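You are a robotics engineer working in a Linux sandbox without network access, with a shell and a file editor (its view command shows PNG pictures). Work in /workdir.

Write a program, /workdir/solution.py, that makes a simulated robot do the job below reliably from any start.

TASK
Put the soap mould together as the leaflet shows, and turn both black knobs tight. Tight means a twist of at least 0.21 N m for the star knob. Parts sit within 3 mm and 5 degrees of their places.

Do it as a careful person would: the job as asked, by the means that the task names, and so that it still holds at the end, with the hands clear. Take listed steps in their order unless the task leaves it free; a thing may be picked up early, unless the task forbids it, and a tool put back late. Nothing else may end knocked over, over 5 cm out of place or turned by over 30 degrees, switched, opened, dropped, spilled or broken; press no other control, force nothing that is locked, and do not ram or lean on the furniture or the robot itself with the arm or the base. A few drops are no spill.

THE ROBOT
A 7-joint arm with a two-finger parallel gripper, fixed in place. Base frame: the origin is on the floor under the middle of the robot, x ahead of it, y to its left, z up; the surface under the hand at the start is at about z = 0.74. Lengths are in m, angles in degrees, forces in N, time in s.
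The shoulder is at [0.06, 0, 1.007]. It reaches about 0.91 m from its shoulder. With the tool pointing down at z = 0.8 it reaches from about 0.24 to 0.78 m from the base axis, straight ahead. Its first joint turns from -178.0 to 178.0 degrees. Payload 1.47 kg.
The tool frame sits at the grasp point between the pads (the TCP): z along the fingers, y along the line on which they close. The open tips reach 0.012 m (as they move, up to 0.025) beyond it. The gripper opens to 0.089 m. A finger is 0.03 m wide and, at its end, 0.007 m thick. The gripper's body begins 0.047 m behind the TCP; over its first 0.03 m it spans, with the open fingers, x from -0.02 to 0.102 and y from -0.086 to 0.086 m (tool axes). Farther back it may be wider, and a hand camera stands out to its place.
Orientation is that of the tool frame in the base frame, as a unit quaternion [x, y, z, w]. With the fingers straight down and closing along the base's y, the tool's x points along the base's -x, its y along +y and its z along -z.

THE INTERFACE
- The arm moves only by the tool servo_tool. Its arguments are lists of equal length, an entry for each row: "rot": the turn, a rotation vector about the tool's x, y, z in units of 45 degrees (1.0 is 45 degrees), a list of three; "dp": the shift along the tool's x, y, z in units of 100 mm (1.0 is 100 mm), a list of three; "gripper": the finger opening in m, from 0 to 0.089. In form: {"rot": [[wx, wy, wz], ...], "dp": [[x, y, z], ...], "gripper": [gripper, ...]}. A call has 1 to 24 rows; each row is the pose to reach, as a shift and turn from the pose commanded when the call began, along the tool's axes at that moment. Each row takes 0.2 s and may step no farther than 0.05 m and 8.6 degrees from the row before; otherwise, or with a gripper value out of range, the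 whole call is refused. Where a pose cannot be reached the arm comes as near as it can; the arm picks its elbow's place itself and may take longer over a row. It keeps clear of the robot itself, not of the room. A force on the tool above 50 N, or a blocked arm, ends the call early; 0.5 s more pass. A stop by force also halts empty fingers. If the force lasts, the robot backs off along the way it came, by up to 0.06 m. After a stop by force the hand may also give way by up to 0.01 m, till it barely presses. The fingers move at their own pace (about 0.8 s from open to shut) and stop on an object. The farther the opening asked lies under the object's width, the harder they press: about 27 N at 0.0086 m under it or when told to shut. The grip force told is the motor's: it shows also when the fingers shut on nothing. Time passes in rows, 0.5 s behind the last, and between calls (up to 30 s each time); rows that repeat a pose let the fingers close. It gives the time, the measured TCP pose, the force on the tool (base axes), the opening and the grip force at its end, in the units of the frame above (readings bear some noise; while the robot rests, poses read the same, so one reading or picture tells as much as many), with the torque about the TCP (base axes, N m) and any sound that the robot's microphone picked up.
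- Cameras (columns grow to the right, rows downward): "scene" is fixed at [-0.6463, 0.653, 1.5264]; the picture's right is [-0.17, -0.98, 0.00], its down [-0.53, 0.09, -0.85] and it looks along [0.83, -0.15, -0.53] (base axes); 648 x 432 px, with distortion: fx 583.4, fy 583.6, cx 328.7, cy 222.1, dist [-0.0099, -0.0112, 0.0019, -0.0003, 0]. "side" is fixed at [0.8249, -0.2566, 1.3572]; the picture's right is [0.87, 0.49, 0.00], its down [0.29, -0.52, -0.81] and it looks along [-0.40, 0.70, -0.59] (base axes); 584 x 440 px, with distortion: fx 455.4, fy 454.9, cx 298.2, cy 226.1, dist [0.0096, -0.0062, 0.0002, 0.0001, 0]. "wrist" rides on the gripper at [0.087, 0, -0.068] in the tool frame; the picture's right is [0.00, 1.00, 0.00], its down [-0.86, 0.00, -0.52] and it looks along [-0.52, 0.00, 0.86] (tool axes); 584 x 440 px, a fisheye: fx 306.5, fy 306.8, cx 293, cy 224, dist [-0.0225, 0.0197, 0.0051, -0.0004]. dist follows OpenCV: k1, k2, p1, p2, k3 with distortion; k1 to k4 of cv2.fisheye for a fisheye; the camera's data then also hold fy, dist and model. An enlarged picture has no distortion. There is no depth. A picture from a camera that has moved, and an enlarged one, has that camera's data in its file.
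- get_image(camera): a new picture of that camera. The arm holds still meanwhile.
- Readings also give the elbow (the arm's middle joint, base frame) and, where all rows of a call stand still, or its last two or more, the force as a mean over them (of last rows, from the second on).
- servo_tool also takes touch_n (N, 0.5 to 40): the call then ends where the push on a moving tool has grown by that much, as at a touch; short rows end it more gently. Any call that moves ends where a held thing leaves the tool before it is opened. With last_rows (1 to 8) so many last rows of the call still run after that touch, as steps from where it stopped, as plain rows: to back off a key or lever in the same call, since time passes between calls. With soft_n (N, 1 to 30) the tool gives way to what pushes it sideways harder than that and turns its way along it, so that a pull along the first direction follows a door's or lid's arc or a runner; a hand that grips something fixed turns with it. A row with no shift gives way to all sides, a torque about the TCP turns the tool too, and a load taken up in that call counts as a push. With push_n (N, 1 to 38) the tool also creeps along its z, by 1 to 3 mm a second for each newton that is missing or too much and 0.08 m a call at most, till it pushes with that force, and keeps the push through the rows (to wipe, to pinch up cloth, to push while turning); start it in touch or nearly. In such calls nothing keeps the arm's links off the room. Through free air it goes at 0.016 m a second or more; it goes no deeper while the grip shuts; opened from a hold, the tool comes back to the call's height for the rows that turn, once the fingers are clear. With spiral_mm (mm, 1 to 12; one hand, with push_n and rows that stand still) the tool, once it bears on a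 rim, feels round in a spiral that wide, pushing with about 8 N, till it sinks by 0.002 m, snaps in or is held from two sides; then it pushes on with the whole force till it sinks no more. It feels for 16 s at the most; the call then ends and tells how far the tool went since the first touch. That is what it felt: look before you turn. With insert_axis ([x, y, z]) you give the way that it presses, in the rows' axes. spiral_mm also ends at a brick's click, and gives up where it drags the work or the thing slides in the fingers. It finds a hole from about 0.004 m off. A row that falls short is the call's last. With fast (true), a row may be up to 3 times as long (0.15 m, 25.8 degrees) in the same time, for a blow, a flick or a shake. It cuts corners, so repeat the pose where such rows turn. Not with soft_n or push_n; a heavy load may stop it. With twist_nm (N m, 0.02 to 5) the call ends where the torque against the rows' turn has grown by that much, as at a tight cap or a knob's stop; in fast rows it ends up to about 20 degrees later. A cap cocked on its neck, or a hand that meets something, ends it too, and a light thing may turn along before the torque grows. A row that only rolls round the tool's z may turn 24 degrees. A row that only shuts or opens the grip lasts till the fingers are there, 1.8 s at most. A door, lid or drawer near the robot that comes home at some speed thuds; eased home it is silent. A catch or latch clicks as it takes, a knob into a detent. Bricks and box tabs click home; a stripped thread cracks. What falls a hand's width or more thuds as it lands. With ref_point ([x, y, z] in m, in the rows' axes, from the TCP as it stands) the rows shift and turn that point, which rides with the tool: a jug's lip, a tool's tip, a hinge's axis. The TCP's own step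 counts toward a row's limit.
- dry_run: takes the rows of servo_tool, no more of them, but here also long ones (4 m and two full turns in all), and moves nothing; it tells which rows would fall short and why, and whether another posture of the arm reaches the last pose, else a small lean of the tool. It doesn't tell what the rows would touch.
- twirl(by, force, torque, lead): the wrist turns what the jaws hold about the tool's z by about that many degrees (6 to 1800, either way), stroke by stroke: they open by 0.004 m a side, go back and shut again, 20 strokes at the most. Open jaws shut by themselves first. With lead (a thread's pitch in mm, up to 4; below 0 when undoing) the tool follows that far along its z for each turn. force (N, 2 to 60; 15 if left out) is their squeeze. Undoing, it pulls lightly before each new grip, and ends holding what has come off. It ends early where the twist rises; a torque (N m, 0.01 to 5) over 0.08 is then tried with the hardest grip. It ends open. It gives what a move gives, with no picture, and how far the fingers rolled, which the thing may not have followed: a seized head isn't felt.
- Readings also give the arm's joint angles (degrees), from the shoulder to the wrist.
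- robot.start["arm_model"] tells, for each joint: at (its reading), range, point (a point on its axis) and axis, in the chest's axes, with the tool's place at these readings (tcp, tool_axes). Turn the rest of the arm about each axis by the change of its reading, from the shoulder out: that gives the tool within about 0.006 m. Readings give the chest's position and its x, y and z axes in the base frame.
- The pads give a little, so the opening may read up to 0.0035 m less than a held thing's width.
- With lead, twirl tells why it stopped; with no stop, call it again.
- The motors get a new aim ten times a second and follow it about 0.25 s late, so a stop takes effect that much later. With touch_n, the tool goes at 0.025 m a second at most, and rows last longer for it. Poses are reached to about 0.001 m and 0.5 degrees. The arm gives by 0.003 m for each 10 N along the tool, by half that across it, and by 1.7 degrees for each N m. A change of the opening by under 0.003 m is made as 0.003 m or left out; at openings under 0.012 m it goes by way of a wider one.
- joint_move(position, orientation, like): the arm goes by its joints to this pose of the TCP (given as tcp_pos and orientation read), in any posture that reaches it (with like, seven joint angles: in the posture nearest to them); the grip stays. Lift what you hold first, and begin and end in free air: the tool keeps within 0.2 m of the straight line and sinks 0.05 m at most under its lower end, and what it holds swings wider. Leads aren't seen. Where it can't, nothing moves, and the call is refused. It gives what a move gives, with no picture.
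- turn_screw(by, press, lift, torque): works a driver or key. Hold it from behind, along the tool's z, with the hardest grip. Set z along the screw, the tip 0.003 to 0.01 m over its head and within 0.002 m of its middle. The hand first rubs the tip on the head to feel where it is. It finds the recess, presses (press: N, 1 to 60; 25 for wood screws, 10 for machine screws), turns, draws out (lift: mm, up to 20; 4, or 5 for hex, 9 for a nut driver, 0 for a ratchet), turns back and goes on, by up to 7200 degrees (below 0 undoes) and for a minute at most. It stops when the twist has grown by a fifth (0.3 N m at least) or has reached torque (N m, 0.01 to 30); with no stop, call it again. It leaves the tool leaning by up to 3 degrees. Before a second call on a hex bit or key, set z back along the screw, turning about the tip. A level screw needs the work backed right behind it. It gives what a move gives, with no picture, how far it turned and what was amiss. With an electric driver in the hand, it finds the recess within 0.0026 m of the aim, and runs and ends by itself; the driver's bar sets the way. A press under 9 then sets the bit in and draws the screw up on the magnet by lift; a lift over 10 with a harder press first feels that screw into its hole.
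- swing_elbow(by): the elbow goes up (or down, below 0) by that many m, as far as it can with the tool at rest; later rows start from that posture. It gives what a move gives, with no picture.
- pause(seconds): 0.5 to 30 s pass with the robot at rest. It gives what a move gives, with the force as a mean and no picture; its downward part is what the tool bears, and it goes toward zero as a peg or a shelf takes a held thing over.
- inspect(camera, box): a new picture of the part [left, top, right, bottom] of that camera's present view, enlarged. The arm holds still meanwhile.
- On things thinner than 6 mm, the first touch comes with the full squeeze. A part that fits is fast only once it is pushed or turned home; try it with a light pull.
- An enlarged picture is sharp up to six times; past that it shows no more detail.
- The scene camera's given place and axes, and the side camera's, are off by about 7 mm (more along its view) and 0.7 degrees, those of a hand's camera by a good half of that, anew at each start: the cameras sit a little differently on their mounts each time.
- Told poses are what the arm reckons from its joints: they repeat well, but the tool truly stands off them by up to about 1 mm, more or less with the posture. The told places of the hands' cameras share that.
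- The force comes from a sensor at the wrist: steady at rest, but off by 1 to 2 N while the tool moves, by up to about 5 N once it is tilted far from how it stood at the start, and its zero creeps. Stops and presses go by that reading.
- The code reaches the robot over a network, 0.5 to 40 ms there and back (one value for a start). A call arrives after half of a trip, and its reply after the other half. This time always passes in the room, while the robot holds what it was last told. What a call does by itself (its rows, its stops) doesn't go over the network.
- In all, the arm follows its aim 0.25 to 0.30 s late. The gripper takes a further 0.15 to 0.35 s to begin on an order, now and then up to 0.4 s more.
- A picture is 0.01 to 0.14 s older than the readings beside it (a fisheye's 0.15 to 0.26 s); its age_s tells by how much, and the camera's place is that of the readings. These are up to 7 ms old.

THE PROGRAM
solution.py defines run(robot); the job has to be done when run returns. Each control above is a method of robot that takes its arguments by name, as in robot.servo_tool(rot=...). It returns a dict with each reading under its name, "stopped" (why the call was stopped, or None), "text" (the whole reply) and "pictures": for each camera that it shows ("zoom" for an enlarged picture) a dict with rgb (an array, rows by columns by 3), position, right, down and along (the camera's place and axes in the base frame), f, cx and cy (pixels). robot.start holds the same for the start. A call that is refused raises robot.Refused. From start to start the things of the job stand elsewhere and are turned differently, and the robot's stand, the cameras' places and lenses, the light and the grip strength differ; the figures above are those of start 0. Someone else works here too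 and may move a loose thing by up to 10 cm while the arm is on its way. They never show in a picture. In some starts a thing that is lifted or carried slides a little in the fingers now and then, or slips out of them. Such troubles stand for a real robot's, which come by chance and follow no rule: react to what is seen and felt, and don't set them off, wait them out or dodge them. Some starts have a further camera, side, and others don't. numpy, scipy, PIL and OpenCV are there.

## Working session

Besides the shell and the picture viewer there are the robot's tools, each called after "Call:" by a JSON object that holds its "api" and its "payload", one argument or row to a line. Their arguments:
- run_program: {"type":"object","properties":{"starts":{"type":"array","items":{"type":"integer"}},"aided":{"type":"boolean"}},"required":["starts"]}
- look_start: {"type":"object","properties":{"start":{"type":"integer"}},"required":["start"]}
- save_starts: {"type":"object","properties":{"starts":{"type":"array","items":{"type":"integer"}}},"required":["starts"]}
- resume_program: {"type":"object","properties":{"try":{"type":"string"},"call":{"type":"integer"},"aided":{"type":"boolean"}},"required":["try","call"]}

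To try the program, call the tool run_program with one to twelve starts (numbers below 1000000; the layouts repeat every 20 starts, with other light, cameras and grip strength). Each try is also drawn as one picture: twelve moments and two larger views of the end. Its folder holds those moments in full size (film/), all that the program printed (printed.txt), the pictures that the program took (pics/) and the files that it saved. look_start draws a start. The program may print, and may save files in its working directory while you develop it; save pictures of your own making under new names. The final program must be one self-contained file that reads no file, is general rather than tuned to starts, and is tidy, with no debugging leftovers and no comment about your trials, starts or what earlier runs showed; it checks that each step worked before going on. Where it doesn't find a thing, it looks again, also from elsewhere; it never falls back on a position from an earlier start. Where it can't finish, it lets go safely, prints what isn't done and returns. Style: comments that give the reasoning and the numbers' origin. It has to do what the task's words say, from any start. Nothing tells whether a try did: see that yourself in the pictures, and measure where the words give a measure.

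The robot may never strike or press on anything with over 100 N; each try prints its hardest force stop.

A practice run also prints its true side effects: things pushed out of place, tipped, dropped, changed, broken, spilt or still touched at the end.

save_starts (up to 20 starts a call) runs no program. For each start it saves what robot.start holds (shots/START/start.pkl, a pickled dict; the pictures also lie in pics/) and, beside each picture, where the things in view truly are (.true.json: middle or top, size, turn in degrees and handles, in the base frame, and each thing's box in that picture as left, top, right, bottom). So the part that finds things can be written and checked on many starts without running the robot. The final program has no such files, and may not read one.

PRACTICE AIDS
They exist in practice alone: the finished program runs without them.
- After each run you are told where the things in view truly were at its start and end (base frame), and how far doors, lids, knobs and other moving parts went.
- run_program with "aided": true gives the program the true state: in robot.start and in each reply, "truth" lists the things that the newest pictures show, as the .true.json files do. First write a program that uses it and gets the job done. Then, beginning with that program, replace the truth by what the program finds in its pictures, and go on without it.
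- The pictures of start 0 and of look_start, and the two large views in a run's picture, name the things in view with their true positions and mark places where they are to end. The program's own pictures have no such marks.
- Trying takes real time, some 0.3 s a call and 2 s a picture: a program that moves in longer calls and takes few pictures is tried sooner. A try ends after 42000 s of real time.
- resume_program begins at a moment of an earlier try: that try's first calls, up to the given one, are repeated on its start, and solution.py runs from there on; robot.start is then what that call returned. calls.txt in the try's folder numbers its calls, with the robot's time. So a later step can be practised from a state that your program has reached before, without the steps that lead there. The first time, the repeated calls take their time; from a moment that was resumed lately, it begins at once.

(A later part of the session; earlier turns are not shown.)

```bash
cd /workdir && cat src/0_doc.py src/a_geom.py src/b_shapes.py
```

```text
"""Put the soap mould together and screw both knobs tight.

The leaflet's order: two side boards into the plate's grooves, two end boards into their outer
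slots, two dividers into their inner slots, the bar over both studs, and a knob on each stud.

Things are found by fitting their known edges to pictures from the hand's camera. The grooves leave
under 1 mm of play, so a held part and the mould are measured in one and the same picture just
before they meet, and the last of the way goes by touch. Each step is checked by feel and by sight,
and is begun again if its part was moved, slipped or did not go home.
"""

from collections import Counter
from contextlib import suppress

import cv2
import numpy as np
from scipy.optimize import least_squares
from scipy.spatial import Delaunay
from scipy.spatial.distance import cdist
from scipy.spatial.transform import Rotation

MM = 0.001
UP = np.array([0.0, 0.0, 1.0])


# ---------------------------------------------------------------- poses (4 x 4 matrices)

def pose(position=(0, 0, 0), rotation=np.eye(3)):
    out = np.eye(4)
    out[:3, :3], out[:3, 3] = rotation, position
    return out


def turn(axis, degrees):
    return pose(rotation=Rotation.from_euler(axis, degrees, degrees=True).as_matrix())


def shift(x=0.0, y=0.0, z=0.0):
    return pose((x, y, z))


def inverse(a):
    return pose(-a[:3, :3].T @ a[:3, 3], a[:3, :3].T)


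def apply(a, points):
    return np.asarray(points) @ a[:3, :3].T + a[:3, 3]


def from_vector(v):
    return pose(v[:3], Rotation.from_rotvec(v[3:]).as_matrix())


def to_vector(a):
    return np.r_[a[:3, 3], Rotation.from_matrix(a[:3, :3]).as_rotvec()]


def gap(a, b):
    """Distance (m) and angle (degrees) between two poses."""
    v = to_vector(inverse(a) @ b)
    return np.linalg.norm(v[:3]), np.degrees(np.linalg.norm(v[3:]))


def near(a, b, distance, angle):
    return bool(np.all(np.less(gap(a, b), (distance, angle))))


def wrap(degrees, period=360.0):
    return (degrees + period / 2) % period - period / 2


def heading(a):
    """Compass direction of a pose's x axis."""
    return np.degrees(np.arctan2(a[1, 0], a[0, 0]))


def tilt(a):
    return np.degrees(np.arccos(np.clip(a[2, 2], -1, 1)))


def unit(v):
    return v / (np.linalg.norm(v, axis=-1, keepdims=True) + 1e-12)


# ---------------------------------------------------------------- shapes

EDGE_FLOOR = 2.0    # grey levels per pixel: just over what the cameras' grain gives
EDGE_STEP = 3 * MM  # spacing of the points along a shape's edges


class Shape:
    """Edge points to fit (each with the normals of its two faces) and boxes that block the view."""

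    def __init__(self):
        self.rows = np.zeros((0, 4, 3))
        self.boxes = np.zeros((0, 2, 3))
        self.rods = []

    def add_edge(self, a, b, normal_a, normal_b, step=EDGE_STEP):
        a, b = np.array(a, float), np.array(b, float)
        length = np.linalg.norm(b - a)
        # Short edges alone fix a long part lengthwise, so they get denser points.
        count = max(1, int(length / step), min(6, int(length / MM)))
        rows = [[a + (b - a) * (k + 1) / (count + 1), unit(b - a), normal_a, normal_b] for k in range(count)]
        self.rows = np.concatenate([self.rows, rows])

    def add_rim(self, corners, normal):
        """The closed rim of a hole or groove in a face."""
        for a, b in zip(corners, np.roll(corners, -1, 0)):
            self.add_edge(a, b, normal, normal)

    def add_prism(self, corners, depth, creases=True):
        """A polygon, counter-clockwise about `depth`, swept along `depth`."""
        corners, depth = np.array(corners, float), np.array(depth, float)
        following = np.roll(corners, -1, 0)
        walls = unit(np.cross(following - corners, depth))
        for a, b, wall, last_wall in zip(corners, following, walls, np.roll(walls, 1, 0)):
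            self.add_edge(a, b, wall, -unit(depth))
            self.add_edge(a + depth, b + depth, wall, unit(depth))
            if creases and np.cross(last_wall, wall) @ depth > 0:
                self.add_edge(a, a + depth, wall, last_wall)

    def add_box(self, low, high):
        self.boxes = np.concatenate([self.boxes, [[np.minimum(low, high), np.maximum(low, high)]]])

    def add_rod(self, x, radius, bottom, top):
        self.rods.append((x, radius, bottom, top))
        self.add_box((x - 0.75 * radius, -0.7 * radius, bottom), (x + 0.75 * radius, 0.7 * radius, top))

    def add_shape(self, other, place):
        """Take in another shape, which may be turned by right angles only."""
        rows = other.rows @ place[:3, :3].T
        rows[:, 0] += place[:3, 3]
        self.rows = np.concatenate([self.rows, rows])
        for low, high in apply(place, other.boxes):
            self.add_box(low, high)

    def edges_seen_from(self, eye):
        """Points and tangents of the edges that face the eye, with the rods' outlines."""
        view = unit(eye - self.rows[:, 0])
        facing = np.einsum("nkj,nj->nk", self.rows[:, 2:], view).max(axis=1) > 0.03
        points, tangents = [self.rows[facing, 0]], [self.rows[facing, 1]]
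        for x, radius, bottom, top in self.rods:
            away = (eye - (x, 0, 0)) * (1, 1, 0)
            lean = radius / np.linalg.norm(away)
            if lean < 0.5:
                heights = np.arange(bottom + MM, top, EDGE_STEP / 2)[:, None] * UP
                for side in (-1, 1):
                    outward = lean * unit(away) + side * np.sqrt(1 - lean**2) * np.cross(UP, unit(away))
                    points.append(heights + (x, 0, 0) + radius * outward)
                    tangents.append(np.tile(UP, (len(heights), 1)))
        return np.vstack(points), np.vstack(tangents)

    def hides(self, place, points, eye, margin):
        """Which points the shape, grown by `margin`, hides from the eye (slab test)."""
        back = inverse(place)
        eye = apply(back, eye)
        rays = (apply(back, points) - eye + 1e-12)[:, None]
        low, high = (self.boxes[:, 0] - margin - eye) / rays, (self.boxes[:, 1] + margin - eye) / rays
        enter, leave = np.minimum(low, high).max(axis=2), np.maximum(low, high).min(axis=2)
        return np.any((enter < leave) & (enter < 1) & (leave > 0), axis=1)

    def touches(self, place, points, margin):
        low, high = self.boxes[:, 0] - margin, self.boxes[:, 1] + margin
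        points = apply(inverse(place), points)
        points = points[np.all((points > low.min(axis=0)) & (points < high.max(axis=0)), axis=1), None]
        return bool(np.all((points > low) & (points < high), axis=2).any())

    def corners(self):
        low, high = self.boxes[:, 0].min(axis=0), self.boxes[:, 1].max(axis=0)
        return np.array([[x, y, z] for x in (low[0], high[0]) for y in (low[1], high[1])
                         for z in (low[2], high[2])])


def rectangle(length, width, z, y=0.0):
    return np.array([[i * length / 2, y + j * width / 2, z] for i, j in ((-1, -1), (1, -1), (1, 1), (-1, 1))])


def circle(radius, z, x=0.0, count=20):
    angles = np.arange(count) * 2 * np.pi / count
    radius = radius / np.cos(np.pi / count)
    return np.column_stack([x + radius * np.cos(angles), radius * np.sin(angles), np.full(count, z)])


# The kit's sizes, measured on close-up pictures of its parts.
TABLE = 0.74
TRAY_FLOOR = 5 * MM               # over the table
PLATE_TOP = 17.5 * MM             # over the table; the plate's own origin lies in its top face
GROOVE_Y, GROOVE_DEPTH = 45 * MM, 6 * MM
STUD_X, SHOULDER, STUD_TOP = 112 * MM, 55.3 * MM, 82 * MM
END_X, DIVIDER_X = 83.3 * MM, 27.7 * MM
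THREAD = 7.7 * MM                 # how far over the bar a knob sits before it is turned
SLOT_DEPTH, CHAMFER = 28.3 * MM, 2 * MM


def plate_shape():
    shape = Shape()
    shape.add_rim(rectangle(0.25, 0.15, 0), UP)
    shape.add_box((-0.125, -0.075, -PLATE_TOP), (0.125, 0.075, 0))
    for side in (-1, 1):
        shape.add_rim(rectangle(202.2 * MM, 11.9 * MM, 0, side * GROOVE_Y), UP)
        shape.add_rod(side * STUD_X, 7.9 * MM, 0, SHOULDER)
        shape.add_rod(side * STUD_X, 4 * MM, SHOULDER, STUD_TOP - MM)
        shape.add_rim(circle(7.9 * MM, SHOULDER, side * STUD_X), UP)
        shape.add_rim(circle(2.95 * MM, STUD_TOP, side * STUD_X, 12), UP)
    return shape


def board_shape(size, slots, opens):
    """A board along x with chamfered slots (middle, width) that open upward (1) or downward (-1)."""
    x, y, z = np.array(size) / 2
    corners, walls = [(-x, -z), (x, -z), (x, z)], [x]
    for middle, width in sorted(slots + [(-m, w) for m, w in slots], reverse=True):
        a, b = middle + width / 2, middle - width / 2
        corners += [(a + CHAMFER, z), (a, z - CHAMFER), (a, z - SLOT_DEPTH),
                    (b, z - SLOT_DEPTH), (b, z - CHAMFER), (b - CHAMFER, z)]
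        walls += [a, b]
    shape = Shape()
    shape.add_prism([(opens * u, y, opens * w) for u, w in corners + [(-x, z)]], (0, -2 * y, 0))
    shape.add_box((-x, -y, -opens * z), (x, y, opens * (z - SLOT_DEPTH)))
    for a, b in zip(walls[::2], walls[1::2] + [-x]):
        shape.add_box((a, -y, -opens * z), (b, y, opens * (z - CHAMFER)))
        shape.add_box((a - CHAMFER, -y, -opens * z), (b + CHAMFER, y, opens * z))
    return shape


def bar_shape(size):
    shape = Shape()
    shape.add_prism(rectangle(size[0], size[1], -size[2] / 2), size[2] * UP)
    shape.add_box(-size / 2, size / 2)
    for side in (-1, 1):
        for face in (-1, 1):
            shape.add_rim(circle(4.75 * MM, face * size[2] / 2, side * STUD_X), face * UP)
    return shape


def knob_shape(size):
    """Six lobes, two of them on the x axis, so that the pads each meet two lobes along y."""
    angles = np.radians(np.arange(0, 360, 6.0))
    rays = np.column_stack([np.cos(angles), np.sin(angles), 0 * angles])
    lobes = 1.2 * MM * np.cos(6 * angles)[:, None]
    top = size[2] / 2
    shape = Shape()
    shape.add_rim(rays * (14.35 * MM + lobes) + top * UP, UP)
    shape.add_rim(circle(4.3 * MM, top, count=40), UP)
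    shape.add_box((-14 * MM, -8 * MM, -top), (14 * MM, 8 * MM, top - MM))
    shape.add_box((-8 * MM, -14 * MM, -top), (8 * MM, 14 * MM, top - MM))
    return shape


def tip_reach(opening):
    """How far the fingertips stand out past the TCP: they swing on 55 mm links, from 12 to 25 mm."""
    return np.sqrt(0.055**2 - (opening / 2 - 0.009) ** 2) - 0.03


def hand_shape(opening, whole=False):
    """Fingertips (7 mm thick), fingers (14 mm), links and body, or also camera and wrist, in the tool frame."""
    shape, tip, pad = Shape(), tip_reach(opening), opening / 2
    for side in (-1, 1):
        shape.add_box((-0.015, side * pad, tip), (0.015, side * (pad + 0.007), tip - 0.008))
        shape.add_box((-0.015, side * pad, tip - 0.008), (0.015, side * (pad + 0.014), tip - 0.042))
        shape.add_box((-0.012, side * (pad + 0.002), tip - 0.042), (0.012, side * (pad + 0.052), -0.07))
    shape.add_box((-0.02, -0.055, -0.047), (0.02, 0.055, -0.15))
    if whole:
        shape.add_box((0.02, -0.025, -0.047), (0.105, 0.025, -0.15))
        shape.add_box((-0.045, -0.055, -0.08), (0.045, 0.055, -0.3))
    return shape


# ---------------------------------------------------------------- colours and kinds of thing

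def ramp(value, none, full):
    return np.clip((value - none) / (full - none), 0, 1)


# Each test takes log(red / green), log(blue / green) and the brightness, all relative to the
# table's grey in the same picture, which takes out exposure and colour cast.
def is_white(red, blue, light):
    return ramp(np.hypot(red, blue), 0.28, 0.14) * ramp(light, 0.62, 0.85)


def is_dark(red, blue, light):
    return ramp(np.hypot(red, blue) * light, 0.16, 0.1) * ramp(light, 0.85, 0.68)


def is_teal(red, blue, light):
    return ramp(red, -0.15, -0.3) * ramp(blue, 0.3, 0.2)


def is_yellow(red, blue, light):
    return ramp(red, -0.02, 0.05) * ramp(blue, -0.4, -0.6)


def is_wood(red, blue, light):
    return ramp(red, 0.02, 0.08) * ramp(blue, -0.1, -0.2) * ramp(blue, -1.2, -0.8)


def any_colour(red, blue, light):
    return np.ones_like(light)


class Kind:
    def __init__(self, name, size_mm, make_shape, colour, symmetry=180):
        self.name, self.colour, self.symmetry = name, colour, symmetry
        self.size = np.array(size_mm) * MM
        self.length, self.width, self.height = self.size
        self.shape = make_shape(self.size)

    def half_extent(self, place):
        return np.abs(place[:3, :3]) @ self.size / 2

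    def resting(self, turned, level):
        """The thing, turned like that, with its underside at this height."""
        return pose((0, 0, level + self.half_extent(turned)[2]), turned[:3, :3])


CROSS_SLOTS = [(GROOVE_Y, 11.5 * MM)]
SIDE_SLOTS = [(END_X, 11.4 * MM), (DIVIDER_X, 6.1 * MM)]
PLATE = Kind("plate", (250, 150, 0), lambda size: plate_shape(), is_white)
SIDE = Kind("side board", (200, 10.2, 60.6), lambda size: board_shape(size, SIDE_SLOTS, 1), is_white)
END = Kind("end board", (130, 10, 55), lambda size: board_shape(size, CROSS_SLOTS, -1), is_teal)
DIVIDER = Kind("divider", (130, 5, 55), lambda size: board_shape(size, CROSS_SLOTS, -1), is_yellow)
BAR = Kind("clamp bar", (250, 28, 14), bar_shape, is_wood)
KNOB = Kind("knob", (33, 32, 18), knob_shape, is_dark, symmetry=60)
BOARDS = (SIDE, END, DIVIDER)


class Step:
    """A part, its seat on the plate, and how far over that seat it first meets the mould."""

    def __init__(self, kind, x, y, bottom, yaw, entry):
        self.kind, self.entry = kind, entry
        self.seat = shift(x, y, bottom + kind.height / 2) @ turn("z", yaw)


BAR_TOP = SHOULDER + BAR.height
STEPS = ([Step(SIDE, 0, side * GROOVE_Y, -GROOVE_DEPTH, 0, GROOVE_DEPTH) for side in (-1, 1)]
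         + [Step(END, side * END_X, 0, 0, 90, END.height) for side in (-1, 1)]
         + [Step(DIVIDER, side * DIVIDER_X, 0, 0, 90, DIVIDER.height) for side in (-1, 1)]
         + [Step(BAR, 0, 0, SHOULDER, 0, STUD_TOP - SHOULDER)]
         + [Step(KNOB, side * STUD_X, 0, BAR_TOP, 0, STUD_TOP - BAR_TOP) for side in (-1, 1)])
```

```bash
cd /workdir && cat src/c_fit.py src/d_find.py src/g_search.py
```

```text
# ---------------------------------------------------------------- pictures

class Picture:
    """A picture with its camera; `mount` corrects the camera's told pose."""

    def __init__(self, data, mount=np.eye(4)):
        axes = np.column_stack([data["right"], data["down"], data["along"]])
        self.told = pose(data["position"], Rotation.from_matrix(axes).as_matrix())
        self.camera = self.told @ mount
        self.rgb = np.ascontiguousarray(data["rgb"], dtype=np.uint8)
        self.size = np.array(self.rgb.shape[1::-1])
        self.focal = np.array([data["f"], data.get("fy", data["f"])], float)
        # The told centre counts from the picture's corner, OpenCV from the first pixel's middle.
        self.centre = np.array([data["cx"], data["cy"]]) - 0.5
        self.lens, self.dist = data.get("model"), data.get("dist")
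        self.smooth = cv2.GaussianBlur(self.rgb.astype(np.float32), (0, 0), 0.8)
        self.hidden_by = []
        # The brighter third of any picture here is table, plate and paper: its grey.
        colours = self.smooth[::4, ::4].reshape(-1, 3)
        order = np.argsort(colours.min(axis=1))
        self.grey = np.median(colours[order[int(0.7 * len(order)):]], axis=0) + 1

    def project(self, points):
        x, y, z = np.moveaxis(apply(inverse(self.camera), points), -1, 0)
        k = self.dist
        if self.lens == "fisheye":
            r = np.hypot(x, y) + 1e-12
            t = np.minimum(np.arctan2(r, z), 1.5)
            scale = t * (1 + k[0] * t**2 + k[1] * t**4 + k[2] * t**6 + k[3] * t**8) / r
            a, b = x * scale, y * scale
        else:
            z = np.maximum(z, 1e-3)
            a, b = x / z, y / z
            if k is not None:
                a, b = np.clip(a, -1.2, 1.2), np.clip(b, -1.2, 1.2)
                q = a * a + b * b
                scale = 1 + k[0] * q + k[1] * q**2 + k[4] * q**3
                a, b = (a * scale + 2 * k[2] * a * b + k[3] * (q + 2 * a * a),
                        b * scale + 2 * k[3] * a * b + k[2] * (q + 2 * b * b))
        return np.stack([a, b], -1) * self.focal + self.centre

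    def inside(self, pixels, margin=2):
        return np.all((pixels >= margin) & (pixels <= self.size - 1 - margin), axis=-1)

    def shows(self, points, others=(), margin=1.5 * MM):
        """Which points lie in the picture with neither the hand nor `others` before them."""
        seen = self.inside(self.project(points), 4)
        for shape, place in list(others) + self.hidden_by:
            seen &= ~shape.hides(place, points, self.camera[:3, 3], margin)
        return seen

    def likeness(self, colours, test):
        red, green, blue = np.moveaxis(colours / self.grey + 0.03, -1, 0)
        return test(np.log(red / green), np.log(blue / green), green)


def sample(image, pixels):
    """Bilinear values of an image at a grid (rows, columns, 2) of pixels."""
    pixels = np.clip(pixels, -1e4, 1e4).astype(np.float32)
    return cv2.remap(image, pixels, None, cv2.INTER_LINEAR, borderMode=cv2.BORDER_REPLICATE)


# ---------------------------------------------------------------- fitting a shape to its edges

class EdgeMatch:
    """The picture's edges within `reach` (m) across each visible edge point of a shape."""

    def __init__(self, picture, shape, place, others, reach):
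        eye = picture.camera[:3, 3]
        points, tangents = shape.edges_seen_from(apply(inverse(place), eye))
        world = apply(place, points)
        seen = picture.shows(world, others) & ~shape.hides(place, world, eye, -0.4 * MM)
        self.picture, self.points = picture, points[seen]
        self.count = int(seen.sum())
        if not self.count:
            return
        world = world[seen]
        self.lengthwise = np.abs(tangents[seen, 0]) > 0.7
        self.pixels = picture.project(world)
        ahead = picture.project(apply(place, self.points + 0.1 * MM * tangents[seen]))
        along = unit(ahead - self.pixels)
        self.normals = along[:, ::-1] * (1, -1)
        self.scale = picture.focal[0] / np.linalg.norm(world - eye, axis=1)
        limit = np.clip(reach * self.scale, 2.5, 60)
        steps = np.arange(-np.ceil(limit.max()) - 2, np.ceil(limit.max()) + 3)
        lines = self.pixels[:, None] + steps[:, None] * self.normals[:, None]
        # Averaging along the edge takes the grain out.
        profile = np.mean([sample(picture.smooth, lines + k * along[:, None]) for k in (-2, 0, 2)], 0)
        self.blown_out = profile[:, np.abs(steps) <= 1].min(axis=(1, 2)) > 243
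        slope = np.linalg.norm(profile[:, 2:] - profile[:, :-2], axis=2) / 2
        before, middle, after = slope[:, :-2], slope[:, 1:-1], slope[:, 2:]
        peak = (middle > before) & (middle >= after) & (middle > EDGE_FLOOR)
        peak &= np.abs(steps[2:-2]) <= limit[:, None]
        at = steps[2:-2] + 0.5 * (before - after) / np.minimum(before - 2 * middle + after, -1e-6)
        strength = np.where(peak, middle, 0)
        best = np.argsort(-strength, axis=1)[:, :5]
        self.found = np.take_along_axis(np.where(peak, at, 1e3), best, 1)
        strength = np.take_along_axis(strength, best, 1)
        self.trust = strength / (strength + 2 * EDGE_FLOOR)

    def offsets(self, place):
        """How far (px) each edge point has gone along its normal when the shape is at `place`."""
        moved = self.picture.project(apply(place, self.points)) - self.pixels
        return np.sum(moved * self.normals, axis=1)

    def residuals(self, place, spread):
        """Distance (px) to the likeliest edge, its weight, and the tolerance used (px)."""
        width = np.maximum(spread * self.scale, 0.7)
        misses = self.found - self.offsets(place)[:, None]
        weights = self.trust * np.exp(-0.5 * (misses / width[:, None]) ** 2)
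        rows, best = np.arange(self.count), np.argmax(weights, axis=1)
        return misses[rows, best], weights[rows, best], width


class Fit:
    """A fitted pose, the share of its visible edge points that lie on an edge, and their number."""

    def __init__(self, place, share, count):
        self.place, self.share, self.count = place, share, count


def fit(picture, shape, guess, slack, reach, others=()):
    """Robust Gauss-Newton fit of a shape's edges, from a search of `reach` (m) down to 1 mm.

    `slack` is how far the pose is expected to lie from the guess: mm along and degrees about the
    shape's own axes. It keeps what the picture cannot show where it was.
    """
    stiffness = np.diag(1 / np.r_[np.array(slack[:3]) * MM, np.radians(slack[3:])] ** 2)
    nudges = [from_vector(v) for v in np.eye(6) * 1e-5]
    place = guess
    for span in [reach / 2**k for k in range(8) if reach / 2**k > 1.2 * MM] + [1.2 * MM]:
        match = EdgeMatch(picture, shape, place, others, span)
        if not match.count:
            return Fit(guess, 0.0, 0)
        slopes = np.column_stack([match.offsets(place @ nudge) for nudge in nudges]) / 1e-5
        for spread in span * np.array([0.7, 0.5, 0.4, 0.3, 0.25, 0.2]):
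            miss, weight, width = match.residuals(place, spread)
            # Neighbouring points err alike, so they count as an eighth of a reading each.
            weighted = slopes * (weight / width**2 / 8)[:, None]
            strayed = to_vector(inverse(guess) @ place)
            step = np.linalg.solve(weighted.T @ slopes + stiffness, weighted.T @ miss - stiffness @ strayed)
            place = place @ from_vector(step)
    miss, _, width = match.residuals(place, 0.3 * MM)
    hits = np.abs(miss) < 1.5 * width
    # Where the picture is pure white, a missing edge says little.
    votes = np.where(match.blown_out & ~hits, 0.25, 1)
    # Long edges match wherever a part is slid along them, so the few cross edges count as much.
    share = np.mean([hits[group].sum() / (votes[group].sum() + 1) for group in (match.lengthwise, ~match.lengthwise)])
    return Fit(place, float(share), match.count)


def refit(picture, shape, guess, slack, others=()):
    """A fit near a guess. If it is poor, fits begun up to three slacks away may replace it, twice over."""
    best = fit(picture, shape, guess, slack, 3 * MM, others)
    steps = np.diag(np.r_[np.array(slack[:3]) * MM, np.radians(slack[3:])])[np.array(slack) >= 2]
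    for _ in range(2):
        if best.share > 0.85 or not len(steps):
            break
        rivals = [fit(picture, shape, guess @ from_vector(size * step), slack, 6 * MM, others)
                  for size in (1.5, -1.5, 3, -3) for step in steps]
        rival = max(rivals, key=lambda f: f.share * (f.count > 0.7 * best.count))
        # A jump has to be clearly better, or a shadow's edge could draw the fit away.
        if rival.share * (rival.count > 0.7 * best.count) < best.share + 0.07:
            break
        best, guess = rival, rival.place
    return best


# ---------------------------------------------------------------- finding things without a guess

def body_points(kind):
    """A few points well inside a thing, at which to judge its colour."""
    return np.array([[x, k, k] for x in np.linspace(-0.26, 0.26, 5) for k in (-0.25, 0.25)]) * kind.size


def colour_share(picture, kind, place, others=()):
    points = apply(place, body_points(kind))
    points = points[picture.shows(points, others, 0)]
    if not len(points):
        return 0.0
    return float(picture.likeness(sample(picture.smooth, picture.project(points)[None]), kind.colour).mean())


def outline_guesses(picture, kind, rest, centre, radius, cell, count):
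    """Likely poses of a thing that rests as in `rest` but anywhere within `radius` of `centre`.

    The picture is laid out flat at the height of the thing's top face, where that face has its true
    shape, and the face's outline is slid and turned over the edges of matching direction.
    """
    top = rest[2, 3] + kind.half_extent(rest)[2]
    points, tangents = apply(rest, kind.shape.rows[:, 0]), kind.shape.rows[:, 1] @ rest[:3, :3].T
    chosen = np.flatnonzero(np.abs(points[:, 2] - top) < 1.5 * MM)
    chosen = chosen[np.linspace(0, len(chosen) - 1, 64).astype(int)]
    points, tangents = points[chosen] * (1, 1, 0), tangents[chosen]
    inner = body_points(kind) * (1.7, 1, 1) @ rest[:3, :3].T

    half, border = int(radius / cell), int(np.linalg.norm(points, axis=1).max() / cell) + 2
    y, x = np.mgrid[-half - border:half + border, -half - border:half + border] * cell
    pixels = picture.project(np.stack([centre[0] + x, centre[1] + y, np.full_like(x, top)], -1))
    flat, valid = sample(picture.smooth, pixels), picture.inside(pixels)
    colour = (picture.likeness(flat, kind.colour) * valid).astype(np.float32)
    gx, gy = cv2.Sobel(flat, -1, 1, 0, scale=1 / 8), cv2.Sobel(flat, -1, 0, 1, scale=1 / 8)
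    xx, yy, xy = (gx * gx).sum(axis=2), (gy * gy).sum(axis=2), (gx * gy).sum(axis=2)
    strength, direction = np.sqrt(xx + yy), np.degrees(np.arctan2(2 * xy, xx - yy)) / 2
    strength = valid * strength / (strength + 3 * EDGE_FLOOR)
    layers = [(strength * (np.abs(wrap(direction - 15 * k, 180)) < 16)).astype(np.float32) for k in range(12)]
    layers = [cv2.blur(cv2.dilate(layer, np.ones((2, 2))), (2, 2), anchor=(0, 0)) for layer in layers]

    def shifted(layer, point):
        column, row = border + np.round(point[:2] / cell).astype(int)
        return layer[row:row + 2 * half, column:column + 2 * half]

    best, best_yaw = np.zeros((2, 2 * half, 2 * half), np.float32)
    for yaw in np.arange(0, kind.symmetry if tilt(rest) < 1 else 360, min(6, np.degrees(2.5 / border))):
        spin = turn("z", yaw)
        normals = np.degrees(np.arctan2(tangents[:, 1], tangents[:, 0])) + 90 + yaw
        edges = sum(shifted(layers[int(round(n / 15)) % 12], p) for p, n in zip(apply(spin, points), normals))
        score = edges * sum(shifted(colour, p) for p in apply(spin, inner)) / (len(points) * len(inner))
        best_yaw[score > best] = yaw
        best = np.maximum(best, score)
    rows, columns = np.nonzero((best == cv2.dilate(best, np.ones((5, 5)))) & (best > 0.12))
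    order = np.argsort(-best[rows, columns])[:count]
    return [shift(centre[0] + (c - half) * cell, centre[1] + (r - half) * cell) @ turn("z", best_yaw[r, c]) @ rest
            for r, c in zip(rows[order], columns[order])]


def overlap(kind, a, b):
    """Whether two poses of a thing are the same find."""
    return bool(np.all(np.abs((inverse(a) @ b)[:3, 3]) < np.maximum(0.8 * kind.size, 0.02)))


def find(picture, kind, rest, centre, radius, slack, others=(), cell=1.5 * MM, count=10):
    """Separate fits of a kind of thing in a picture, the best first."""
    fits = [fit(picture, kind.shape, guess, slack, 3 * cell, others)
            for guess in outline_guesses(picture, kind, rest, centre, radius, cell, count)]
    kept = []
    for found in sorted(fits, key=lambda f: -f.share):
        if (found.count >= 40 and colour_share(picture, kind, found.place, others) > 0.5
                and not any(overlap(kind, other.place, found.place) for other in kept)):
            kept.append(found)
    return kept


# ---------------------------------------------------------------- the loose parts

FALLEN = (6, 6, 6, 12, 6, 6)  # slack of a board that may lie anyhow


def ready_slack(kind):
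    """Boards and knobs wait level on their trays; the bar may lie aslant on a rim."""
    return (5, 5, 7, 8, 3, 3) if kind is BAR else (5, 5, 3, 1, 0.5, 10 if kind is KNOB else 3)


def rests(kind, fallen):
    """The ways a part may rest, each with its slack."""
    level = np.eye(4)
    if not fallen:
        return [(kind.resting(level, TABLE + (8 * MM if kind is BAR else TRAY_FLOOR)), ready_slack(kind))]
    # On a tray or the table, on the plate or the trays' clips, part way up the boards, and on top of them.
    heights = TABLE + np.array([3 * MM, PLATE_TOP, PLATE_TOP + SLOT_DEPTH, PLATE_TOP + SHOULDER])
    if kind is KNOB:
        heights[2] = TABLE + PLATE_TOP + BAR_TOP + THREAD / 2
    poses = [kind.resting(level, height) for height in heights]
    if kind in BOARDS:
        poses += [kind.resting(turn("x", 90), height) for height in heights]
        poses.append(kind.resting(turn("y", 90), heights[0]))
    return [(rest, (6, 6, 6, 4, 4, 10) if kind is KNOB else FALLEN) for rest in poses]


class Finder:
    """Looks for loose parts with the hand's camera."""

    def __init__(self, arm, mould):
        self.arm, self.mould = arm, mould
        self.finds = []  # kind and pose of each part as it was found

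    def spots(self, kind):
        """Where to look: where such a part was first found, to both sides of the plate, then farther round it."""
        yield from [place[:3, 3] for other, place in self.finds if other is kind][:1]
        middle = self.mould.place[:3, 3]
        out = outward(middle)
        side = np.cross(UP, out) * (1 if kind in (SIDE, BAR) else -1)
        for across, ahead in ((0.29, -0.02), (0.3, 0.1), (0.3, -0.17), (0.08, -0.05), (0.45, -0.1)):
            yield from (middle + way * across * side + ahead * out for way in (1, -1))

    def hints(self, picture, kind, spot, fallen):
        """The best few fits of a part that is not yet in the mould, each with its slack."""

        def doubt(hint):
            # Of like fits the lower is the likelier, and a lost part lies near where it was lost.
            x, y, z = hint[0].place[:3, 3] - spot
            return z + fallen * np.hypot(x, y) - hint[0].share

        hints = [(found, slack) for rest, slack in rests(kind, fallen)
                 for found in find(picture, kind, rest, spot, 0.24, slack, self.mould.scenery())]
        kept = []
        for found, slack in sorted(hints, key=doubt):
            if (found.share > (FAINT if fallen else 0.55) and not self.mould.holds(kind, found.place)
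                    and not any(overlap(kind, other.place, found.place) for other, _ in kept)):
                kept.append((found, slack))
        return kept[:4]

    def search_at(self, kind, spot, fallen):
        """A doubtful find gets more looks: enlarged for a knob, else nearer and from either side of it."""
        overview, scenery = self.arm.view(spot, 0.38), self.mould.scenery()
        for found, slack in self.hints(overview, kind, spot, fallen):
            doubtful = kind is not KNOB and (fallen or found.share < SURE + 0.03)
            aside = 0.07 * unit(np.cross(UP, found.place[:3, 0] + found.place[2, 0] * found.place[:3, 2]))
            for way in (1, -1) if doubtful else (0,):
                picture = self.arm.view(found.place[:3, 3] + way * aside, 0.27) if way else overview
                found = self.arm.measure(picture, kind, found.place, slack, scenery)
                if fallen and kind in BOARDS:
                    # Only the slots tell which way up a board is.
                    flipped = refit(picture, kind.shape, found.place @ FLIP, slack, scenery)
                    found = flipped if flipped.share > found.share + 0.04 else found
                    # A bay of the mould has a flat board's outline, but not its colour.
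                    if found.count < 60 or colour_share(picture, kind, found.place, scenery) < 0.5:
                        break
                if found.share < (0.8 if kind is KNOB else LIKELY + 0.05) or self.mould.holds(kind, found.place):
                    break
            else:
                self.finds.append((kind, found.place))
                return found.place, slack
        return None

    def search(self, kind, lost_at=None):
        """A loose part's pose and slack. One that was lost comes first: it may lie in the next one's way."""
        spots = list(self.spots(kind))
        tries = [(spot, fallen) for fallen in (False, True) for spot in spots]
        if lost_at is not None:
            aside = 0.1 * np.cross(UP, outward(lost_at))
            tries = [(lost_at + way * aside, True) for way in (0, 1, -1)] + tries
        for spot, fallen in tries:
            found = self.search_at(kind, spot, fallen)
            if found:
                return found
        raise GiveUp(f"no {kind.name} is in sight")


def grid(radius, cell=3 * MM):
    count = round(radius / cell)
    y, x = np.mgrid[-count:count + 1, -count:count + 1] * cell
    return np.stack([x, y, 0 * x], -1)


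class Survey:
    """What else stands on the table beside a fallen board, and where there is room to set it down."""

    def __init__(self, finder, board, place):
        mould = finder.mould
        spots = list(finder.spots(None))
        spots = spots[0:6:2] + spots[1:6:2]  # three on one side of the plate, then three on the other
        pictures = [finder.arm.view(spot, 0.38) for spot in spots]
        finds = [(kind, found) for picture, spot in zip(pictures, spots)
                 for kind in {step.kind for step in STEPS if step not in mould.parts}
                 for found, _ in finder.hints(picture, kind, spot, False)
                 if found.share > LIKELY + 0.05 and not (kind is board and overlap(kind, place, found.place))]
        self.things = mould.scenery() + [(kind.shape, found.place) for kind, found in finds]

        # The table's edge is not looked for: all that lies between things that stood on it is table.
        stood = finder.finds + [(PLATE, mould.place)] + [(kind, f.place) for kind, f in finds if f.share > SURE]
        corners = np.vstack([apply(at, 1.1 * kind.shape.corners()) for kind, at in stood])
        self.ground = grid(0.55) + (*mould.place[:2, 3], TABLE + TRAY_FLOOR)
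        table = Delaunay(corners[:, :2]).find_simplex(self.ground[..., :2]) >= 0

        views, plain = np.zeros((2, table.sum()))
        for picture in pictures:
            light = sample(picture.smooth, picture.project(self.ground))[..., 1]
            seen = picture.shows(self.ground[table], self.things + [(board.shape, place)])
            seen &= np.linalg.norm(self.ground[table] - picture.camera[:3, 3], axis=1) < 0.48
            views += seen
            plain += seen & (cv2.morphologyEx(light, cv2.MORPH_GRADIENT, np.ones((2, 2))) < 0.1 * light)[table]
        # 1 where it is bare, 0 at clips, rims and beyond, and far less where a part stands.
        self.bare = np.zeros(table.shape)
        self.bare[table] = np.where(views, plain > 0.7 * views, -100)

    def places(self, kind, rest, needed):
        """Poses like `rest` at which that share of the footprint, with 6 mm round it, is bare; and the share."""
        for yaw in range(0, 360, 10):
            foot = np.all(np.abs(apply(turn("z", -yaw), grid(0.12))) < kind.half_extent(rest) + 6 * MM, axis=-1)
            shares = cv2.filter2D(self.bare, -1, foot / foot.sum())
            cells = np.argwhere(shares > needed)
            for row, column in cells[::len(cells) // 25 + 1]:
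                yield shift(*self.ground[row, column, :2]) @ turn("z", yaw) @ rest, shares[row, column]
```

```bash
cd /workdir && cat src/e_arm.py src/f_mould.py; cat build.sh; cat dev/drop_tail.py
```

```text
# ---------------------------------------------------------------- the arm

SHOULDER_AT = np.array([0.06, 0.0, 1.007])
WIDE_OPEN = 0.089
CARRY_Z = TABLE + 0.185  # TCP height at which a held board clears the studs by 2 cm
CLEAR_Z = TABLE + 0.29   # and that at which the hand clears a board that stands on its end
FLIP = turn("x", 180)    # from a level frame to the tool pointing down


class GiveUp(Exception):
    """The job cannot be finished."""


class Retry(Exception):
    """An attempt went wrong in a way that another may mend."""


def hand_at(position, yaw, pitch=0.0, roll=0.0):
    """Fingers down, camera on the `yaw` side; a positive pitch raises the camera."""
    return pose(position) @ turn("ZYX", (yaw, -pitch, roll)) @ FLIP


def hand_angles(tool):
    return Rotation.from_matrix((tool @ FLIP)[:3, :3]).as_euler("ZYX", degrees=True) * (1, -1, 1)


def lean(tool):
    return 180 - tilt(tool)


def azimuth(point):
    return np.degrees(np.arctan2(point[1] - SHOULDER_AT[1], point[0] - SHOULDER_AT[0]))


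def outward(point):
    return unit((point - SHOULDER_AT) * (1, 1, 0))


def wrist(tool):
    return apply(tool, (0, 0, -0.247))


def wrist_turn(tool):
    """How far the last joint is turned from its middle, where the camera faces outward."""
    return wrap(heading(tool) - azimuth(wrist(tool)))


def stretch(tool):
    """Shoulder to sixth joint, which lies 0.076 m beside the tool's axis: 0.649 m at most by the arm's model."""
    arm = wrist(tool) - SHOULDER_AT
    along = arm @ tool[:3, 2]
    return np.hypot(along, np.linalg.norm(arm - along * tool[:3, 2]) - 0.076)


def raised(tool, height=CARRY_Z):
    return shift(z=max(0.0, height - tool[2, 3])) @ tool


def reachable(tool):
    """Whether the pose and the way down to it leave 2 cm of stretch and 35 degrees of wrist spare."""
    return max(stretch(tool), stretch(raised(tool))) < 0.63 and abs(wrist_turn(tool)) < 140


def within_reach(tool):
    """The pose, kept 0.24 m off the shoulder and drawn in toward it as far as it must be."""
    away = outward(tool[:3, 3])
    tool = pose(max(0.0, 0.24 - (tool[:3, 3] - SHOULDER_AT) @ away) * away) @ tool
    for _ in range(200):
        if stretch(tool) < 0.635:
            break
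        tool = pose(-3 * MM * away) @ tool
    return tool


def blend(a, b, share):
    return a @ from_vector(share * to_vector(inverse(a) @ b))


def line(a, b, step):
    """Rows from one pose to another; a row may turn by 8.6 degrees."""
    distance, angle = gap(a, b)
    count = int(max(distance / step, angle / 8)) + 1
    return [blend(a, b, (k + 1) / count) for k in range(count)]


class Arm:
    """Moves to poses in the base frame, and takes pictures with the hand's camera."""

    def __init__(self, robot):
        self.robot = robot
        self.read(robot.start)
        self.aim = self.tool
        self.asked = WIDE_OPEN
        self.held_width = None
        self.mount = np.eye(4)
        self.camera_in_tool = inverse(self.tool) @ Picture(robot.start["pictures"]["wrist"]).told

    def read(self, reply):
        self.reply = reply
        self.tool = pose(reply["tcp_pos"], Rotation.from_quat(reply["orientation"]).as_matrix())
        self.opening = reply["gripper_width"]
        self.torque = np.array(reply["ft_torque"])

    def follow(self, path, loaded=False, **options):
        """Go through the poses, a row each. False if something stopped the arm or it fell short.

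        Rows count from the commanded pose, which isn't told, so it is tracked in `aim`. Poses are
        only reached to 1 mm, so a reading corrects it in part, and not at all under load.
        """
        for first in range(0, len(path), 24):
            part = path[first:first + 24]
            rows = np.array([to_vector(inverse(self.aim) @ goal) for goal in part])
            self.read(self.robot.servo_tool(rot=(rows[:, 3:] / (np.pi / 4)).tolist(), dp=(10 * rows[:, :3]).tolist(),
                                            gripper=[float(self.asked)] * len(part), **options))
            short = self.reply["stopped"] or not near(part[-1], self.tool, (15 if loaded else 5) * MM, 2.5)
            self.aim = blend(part[-1], self.tool, 1 if short else 0 if loaded else 0.35)
            if self.held_width and self.opening < min(self.held_width - 2 * MM, 0.8 * self.held_width):
                self.held_width = None
                raise Retry("it slipped out of the fingers")
            if short:
                return False
        return True

    def move(self, goal, step=0.02, rest=0, **options):
        """Go straight to a pose by `step` a row, then stand still for `rest` rows (a picture needs two)."""
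        return self.follow(line(self.aim, goal, step) + [goal] * rest, **options)

    def travel(self, goal):
        """Go up, over everything on the table and down to a pose in free air."""
        # Work close to the shoulder winds the first and third joint up against each other.
        if abs(self.reply["joint angles"][2]) > 60 and not self.held_width:
            self.raise_elbow()
        if self.follow(self.route(goal)):
            return
        if not self.reply["stopped"]:
            self.raise_elbow()
            if self.follow(self.route(goal)):
                return
        raise Retry("the arm was held up on its way")

    def route(self, goal):
        # A hand that is pitched backward has its camera low, and is dealing with a board on its end.
        height = CLEAR_Z if min(self.aim[2, 0], goal[2, 0]) < -0.3 or lean(goal) > 50 else CARRY_Z
        start, end = raised(self.aim, height), raised(goal, height)
        first, last = hand_angles(start), hand_angles(end)
        # The last joint cannot pass 175 degrees, so it turns by way of its middle.
        joint = -self.reply["joint angles"][6]
        swing = (wrist_turn(end) - joint - wrap(wrist_turn(start) - joint)
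                 + wrap(azimuth(wrist(end)) - azimuth(wrist(start))))
        last[0] = first[0] + swing + wrap(last[0] - first[0] - swing)
        count = int(max(gap(start, end)[0] / 0.035, np.abs(last - first).sum() / 7.5)) + 1
        path = [self.aim]
        for t in np.linspace(0, 1, count + 1):
            corner = hand_at(start[:3, 3] + t * (end - start)[:3, 3], *(first + t * (last - first)))
            path += line(path[-1], within_reach(corner), 0.036)
        return path[1:] + line(path[-1], goal, 0.036) + [goal] * 2

    def raise_elbow(self):
        """Rise, and take up the posture with the elbow on top, from which the whole table is in reach."""
        angle = azimuth(self.tool[:3, 3])
        self.move(within_reach(raised(self.aim, CLEAR_Z)), 0.03)
        # A move by the joints may sink by 0.05 m.
        if self.tool[2, 3] < (CLEAR_Z - 0.04 if self.held_width else CARRY_Z):
            raise Retry("the arm cannot rise")
        goal = raised(hand_at(SHOULDER_AT + 0.4 * outward(self.tool[:3, 3]), angle), CLEAR_Z)
        self.read(self.robot.joint_move(position=goal[:3, 3].tolist(), like=[float(angle), -20, 0, 120, 0, 80, 0],
                                        orientation=Rotation.from_matrix(goal[:3, :3]).as_quat().tolist()))
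        self.aim = self.tool

    def wiggle(self, press):
        """Aim `press` (m) lower, 2.5 N for each mm, and circle by up to 2 mm so that a caught edge slips in."""
        low = shift(z=self.tool[2, 3] - self.aim[2, 3] - press) @ self.aim
        path = [shift(radius * np.cos(k), radius * np.sin(k)) @ low @ turn("z", 0.5 * np.sin(1.7 * k))
                for k, radius in enumerate(np.linspace(MM, 2 * MM, 14))]
        self.follow(path + [low], loaded=True)

    def set_opening(self, opening):
        self.asked = float(np.clip(opening, 0, WIDE_OPEN))
        self.follow([self.aim] * 3, loaded=True)

    def release(self, by=5 * MM):
        """Stop pressing, then open by so little that the fingers miss what stands beside them."""
        self.held_width = None
        self.move(self.tool, loaded=True)
        self.set_opening(self.opening + by)

    def picture(self, data):
        picture = Picture(data, self.mount)
        # The camera's axes are told ten times finer than the tool's quaternion.
        self.camera_in_tool = blend(self.camera_in_tool, inverse(self.tool) @ picture.told, 0.15)
        picture.tool = picture.told @ inverse(self.camera_in_tool)
        picture.hidden_by = [(hand_shape(self.opening), picture.tool)]
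        return picture

    def look(self):
        return self.picture(self.robot.get_image(camera="wrist")["pictures"]["wrist"])

    def view(self, target, distance, side=0.0, pitch=22.0):
        """Go and look at a point, with the wrist turned by `side`.

        The fingers hide parts of the picture's lower half, so the point is put 12 degrees over its middle.
        """
        if not self.held_width:
            self.asked = WIDE_OPEN
        tool = hand_at((0, 0, 0), azimuth(target) + side, pitch)
        spot = apply(tool @ self.camera_in_tool, (0, -0.2 * distance, distance))
        # Where the arm falls short, the picture is as good from there.
        if not self.follow(self.route(within_reach(raised(pose(target - spot) @ tool)))):
            self.raise_elbow()
        return self.look()

    def measure(self, picture, kind, guess, slack, others):
        """Fit a part near a guess in the present view; a knob is small and dark, so it is enlarged."""
        if kind is KNOB:
            pixels = picture.project(apply(guess, 1.3 * kind.shape.corners()))
            low = np.clip(pixels.min(axis=0) - 12, 0, picture.size - 40).astype(int)
            high = np.clip(pixels.max(axis=0) + 12, low + 40, picture.size).astype(int)
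            reply = self.robot.inspect(camera="wrist", box=low.tolist() + high.tolist())
            picture = self.picture(reply["pictures"]["zoom"])
        return refit(picture, kind.shape, guess, slack, others)


# ---------------------------------------------------------------- the mould

# Shares of its edges that a thing must show. Clutter alone gives up to about 0.55, so the lowest
# serves only where the thing's place is already known.
FAINT, LIKELY, SURE = 0.4, 0.6, 0.7


class Mould:
    """The plate's pose, and the parts that are known to sit in it."""

    def __init__(self, arm):
        self.arm = arm
        self.place = None
        self.parts = {}

    def shape(self, without=None):
        shape = plate_shape()
        for step, seat in self.parts.items():
            if step is not without:
                shape.add_shape(step.kind.shape, seat)
        return shape

    def scenery(self, without=None):
        return [(self.shape(without), self.place)]

    def spots(self):
        """Where the mould may be: where it was, where the fixed cameras see it, all round the robot."""
        if self.place is not None:
            yield self.place[:3, 3]
        found = []
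        for name in set(self.arm.robot.start["pictures"]) - {"wrist"}:
            picture = Picture(self.arm.robot.get_image(camera=name)["pictures"][name])
            found += self.find_in(picture, (0.3, 0.0), 0.7, 3 * MM)
        yield from (f.place[:3, 3] for f in sorted(found, key=lambda f: -f.share))
        for angle in (30, 0, 60, -30, 90, -60, -90):
            yield apply(shift(*SHOULDER_AT[:2]) @ turn("z", angle), (0.5, 0, TABLE))

    def find_in(self, picture, spot, radius, cell=2 * MM):
        """The best fit of the mould, if it is good. Where the mould was before, a part may lie across it."""
        kind = Kind("mould", PLATE.size / MM, lambda size: self.shape(), any_colour) if self.parts else PLATE
        found = find(picture, kind, shift(z=TABLE + PLATE_TOP), spot, radius, (10, 10, 10, 1.5, 1.5, 3), (), cell, 5)
        return [f for f in found[:1]
                if f.share > (FAINT if self.parts and near(f.place, self.place, 5 * MM, 181) else LIKELY)]

    def set_level(self, place):
        """Take a fit as the plate's pose, flat on the table and with the same end forward as before."""
        yaw = heading(place)
        if self.place is not None:
            yaw = heading(self.place) + wrap(yaw - heading(self.place), 180)
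        self.place = shift(*place[:2, 3], TABLE + PLATE_TOP) @ turn("z", yaw)

    def seek(self):
        for spot in self.spots():
            for side in (0, 60):
                found = self.find_in(self.arm.view(spot, 0.36, side), spot, 0.22)
                if found:
                    self.set_level(found[0].place)
                    return
        raise GiveUp("the plate is not in sight")

    def calibrate_camera(self):
        """Find how the hand's camera really sits (some 4 mm and 0.4 degrees off what is told).

        With the right mount, the plate comes out level and in one place from every side.
        """
        views = []
        for side, pitch in ((100, 0), (50, 25), (0, 0), (-50, 25), (-100, 0)):
            picture = self.arm.view(self.place[:3, 3], 0.27, side, pitch)
            for found in self.find_in(picture, self.place[:3, 3], 0.12)[:1]:
                place = found.place @ turn("z", 180 * round(heading(inverse(self.place) @ found.place) / 180))
                views.append((picture.told, inverse(picture.camera) @ place))

        def plate_of(x):
            return self.place @ from_vector(np.r_[x[6:9], 0, 0, x[9]])

        def errors(x):
            # In units of what is to be expected: the arm errs by 0.5 mm and 0.15 degrees.
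            apart = [to_vector(inverse(plate_of(x)) @ told @ from_vector(x[:6]) @ seen) for told, seen in views]
            return np.r_[np.ravel(apart / np.repeat([0.5 * MM, np.radians(0.15)], 3)),
                         x[:3] / (6 * MM), x[3:6] / np.radians(0.7), x[8] / MM]

        if len(views) < 4:
            return False
        solution = least_squares(errors, np.zeros(10), x_scale=1e-3, loss="soft_l1")
        if np.abs(solution.fun).max() > 6:
            return False
        self.arm.mount, self.place = from_vector(solution.x[:6]), plate_of(solution.x)
        return True

    def track(self, picture, others, enough=LIKELY):
        """Measure the mould afresh. False if it isn't where it was."""
        found = refit(picture, self.shape(), self.place, (3, 3, 0.5, 0.05, 0.05, 1), others)
        if found.share > enough:
            self.place = found.place
        return found.share > enough

    def shows_seated(self, picture, step):
        """Whether the part is seen within 2.5 mm and 3 degrees of its seat (the task allows 3 and 5)."""
        kind, seat = step.kind, self.place @ step.seat
        slack = (0.7, 0.7, 1.9, 0.5, 0.5, 10) if kind is KNOB else (1.9, 1.9, 1.9, 1, 1, 1)
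        others = self.scenery(without=step)
        found = self.arm.measure(picture, kind, seat, slack, others)
        if (found.share < LIKELY or found.count < 40 or colour_share(picture, kind, found.place, others) < 0.3
                or not near(found.place, seat, 2.5 * MM, 180 if kind is KNOB else 3)):
            return False
        x, y, _ = (inverse(self.place) @ found.place)[:3, 3]
        self.parts[step] = pose((x, y, step.seat[2, 3]), step.seat[:3, :3])
        return True

    def check(self, steps):
        """Look at these parts, from up to four sides; those that no view shows seated count as missing."""
        enough = LIKELY
        for side in (None, 0, 70, -70, 30):
            picture = self.arm.look() if side is None else self.arm.view(self.place[:3, 3], 0.27, side, 5)
            unsure = [(step.kind.shape, self.place @ step.seat) for step in steps if step not in self.parts]
            if self.track(picture, unsure, enough):
                steps = [step for step in steps if not self.shows_seated(picture, step)]
            elif side is not None:
                self.seek()
                enough = FAINT
            if not steps:
                return
        for step in steps:
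            self.parts.pop(step, None)

    def holds(self, kind, place):
        """Whether a find is just a part that is already seated."""
        return any(step.kind is kind and overlap(kind, self.place @ seat, place) for step, seat in self.parts.items())


#!/bin/bash
# usage: build.sh [final]
cd /workdir
cat src/[0a-y]_*.py > solution.py
[ "$1" = final ] || cat dev/debug_tail.py $1 >> solution.py
cd tmp && python3 -c "import runpy; runpy.run_path('/workdir/solution.py'); print('built ok')"

# dev: let go of one part while it is carried, to practise the recovery
import zlib as _z
_plan = {}
_WHICH = [6, 7, 7]
_insert0 = Job.insert
def _insert(self, step, grip):
    if not _plan:
        rng = np.random.default_rng(_z.crc32(self.robot.start['pictures']['wrist']['rgb'].tobytes()))
        _plan.update(step=int(rng.choice(_WHICH)), at=round(rng.uniform(0.1, 0.7), 2), done=False)
    if STEPS.index(step) == _plan['step'] and not _plan['done']:
        _plan['done'] = True
        arm = self.arm
        path = arm.route(raised(self.mould.place @ self.way_round(step, grip) @ grip))
        k = max(2, int(_plan['at'] * len(path))); part = path[:k + 4][:24]
        rows = np.array([to_vector(inverse(arm.aim) @ goal) for goal in part])
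        w = arm.opening + 0.03
        arm.read(self.robot.servo_tool(rot=(rows[:, 3:] / (np.pi / 4)).tolist(), dp=(10 * rows[:, :3]).tolist(), gripper=[0.0 if i < k else w for i in range(len(part))]))
        arm.aim = arm.tool
        print('NOTE drop', step.kind.name, _plan)
        arm.set_opening(0)
    _insert0(self, step, grip)
Job.insert = _insert
_left0 = Job.left_to_do
Job.left_to_do = lambda self: [s for s in _left0(self) if not _plan or STEPS.index(s) <= _plan['step'] + (_plan['step'] in (0, 2, 4, 7))]
```

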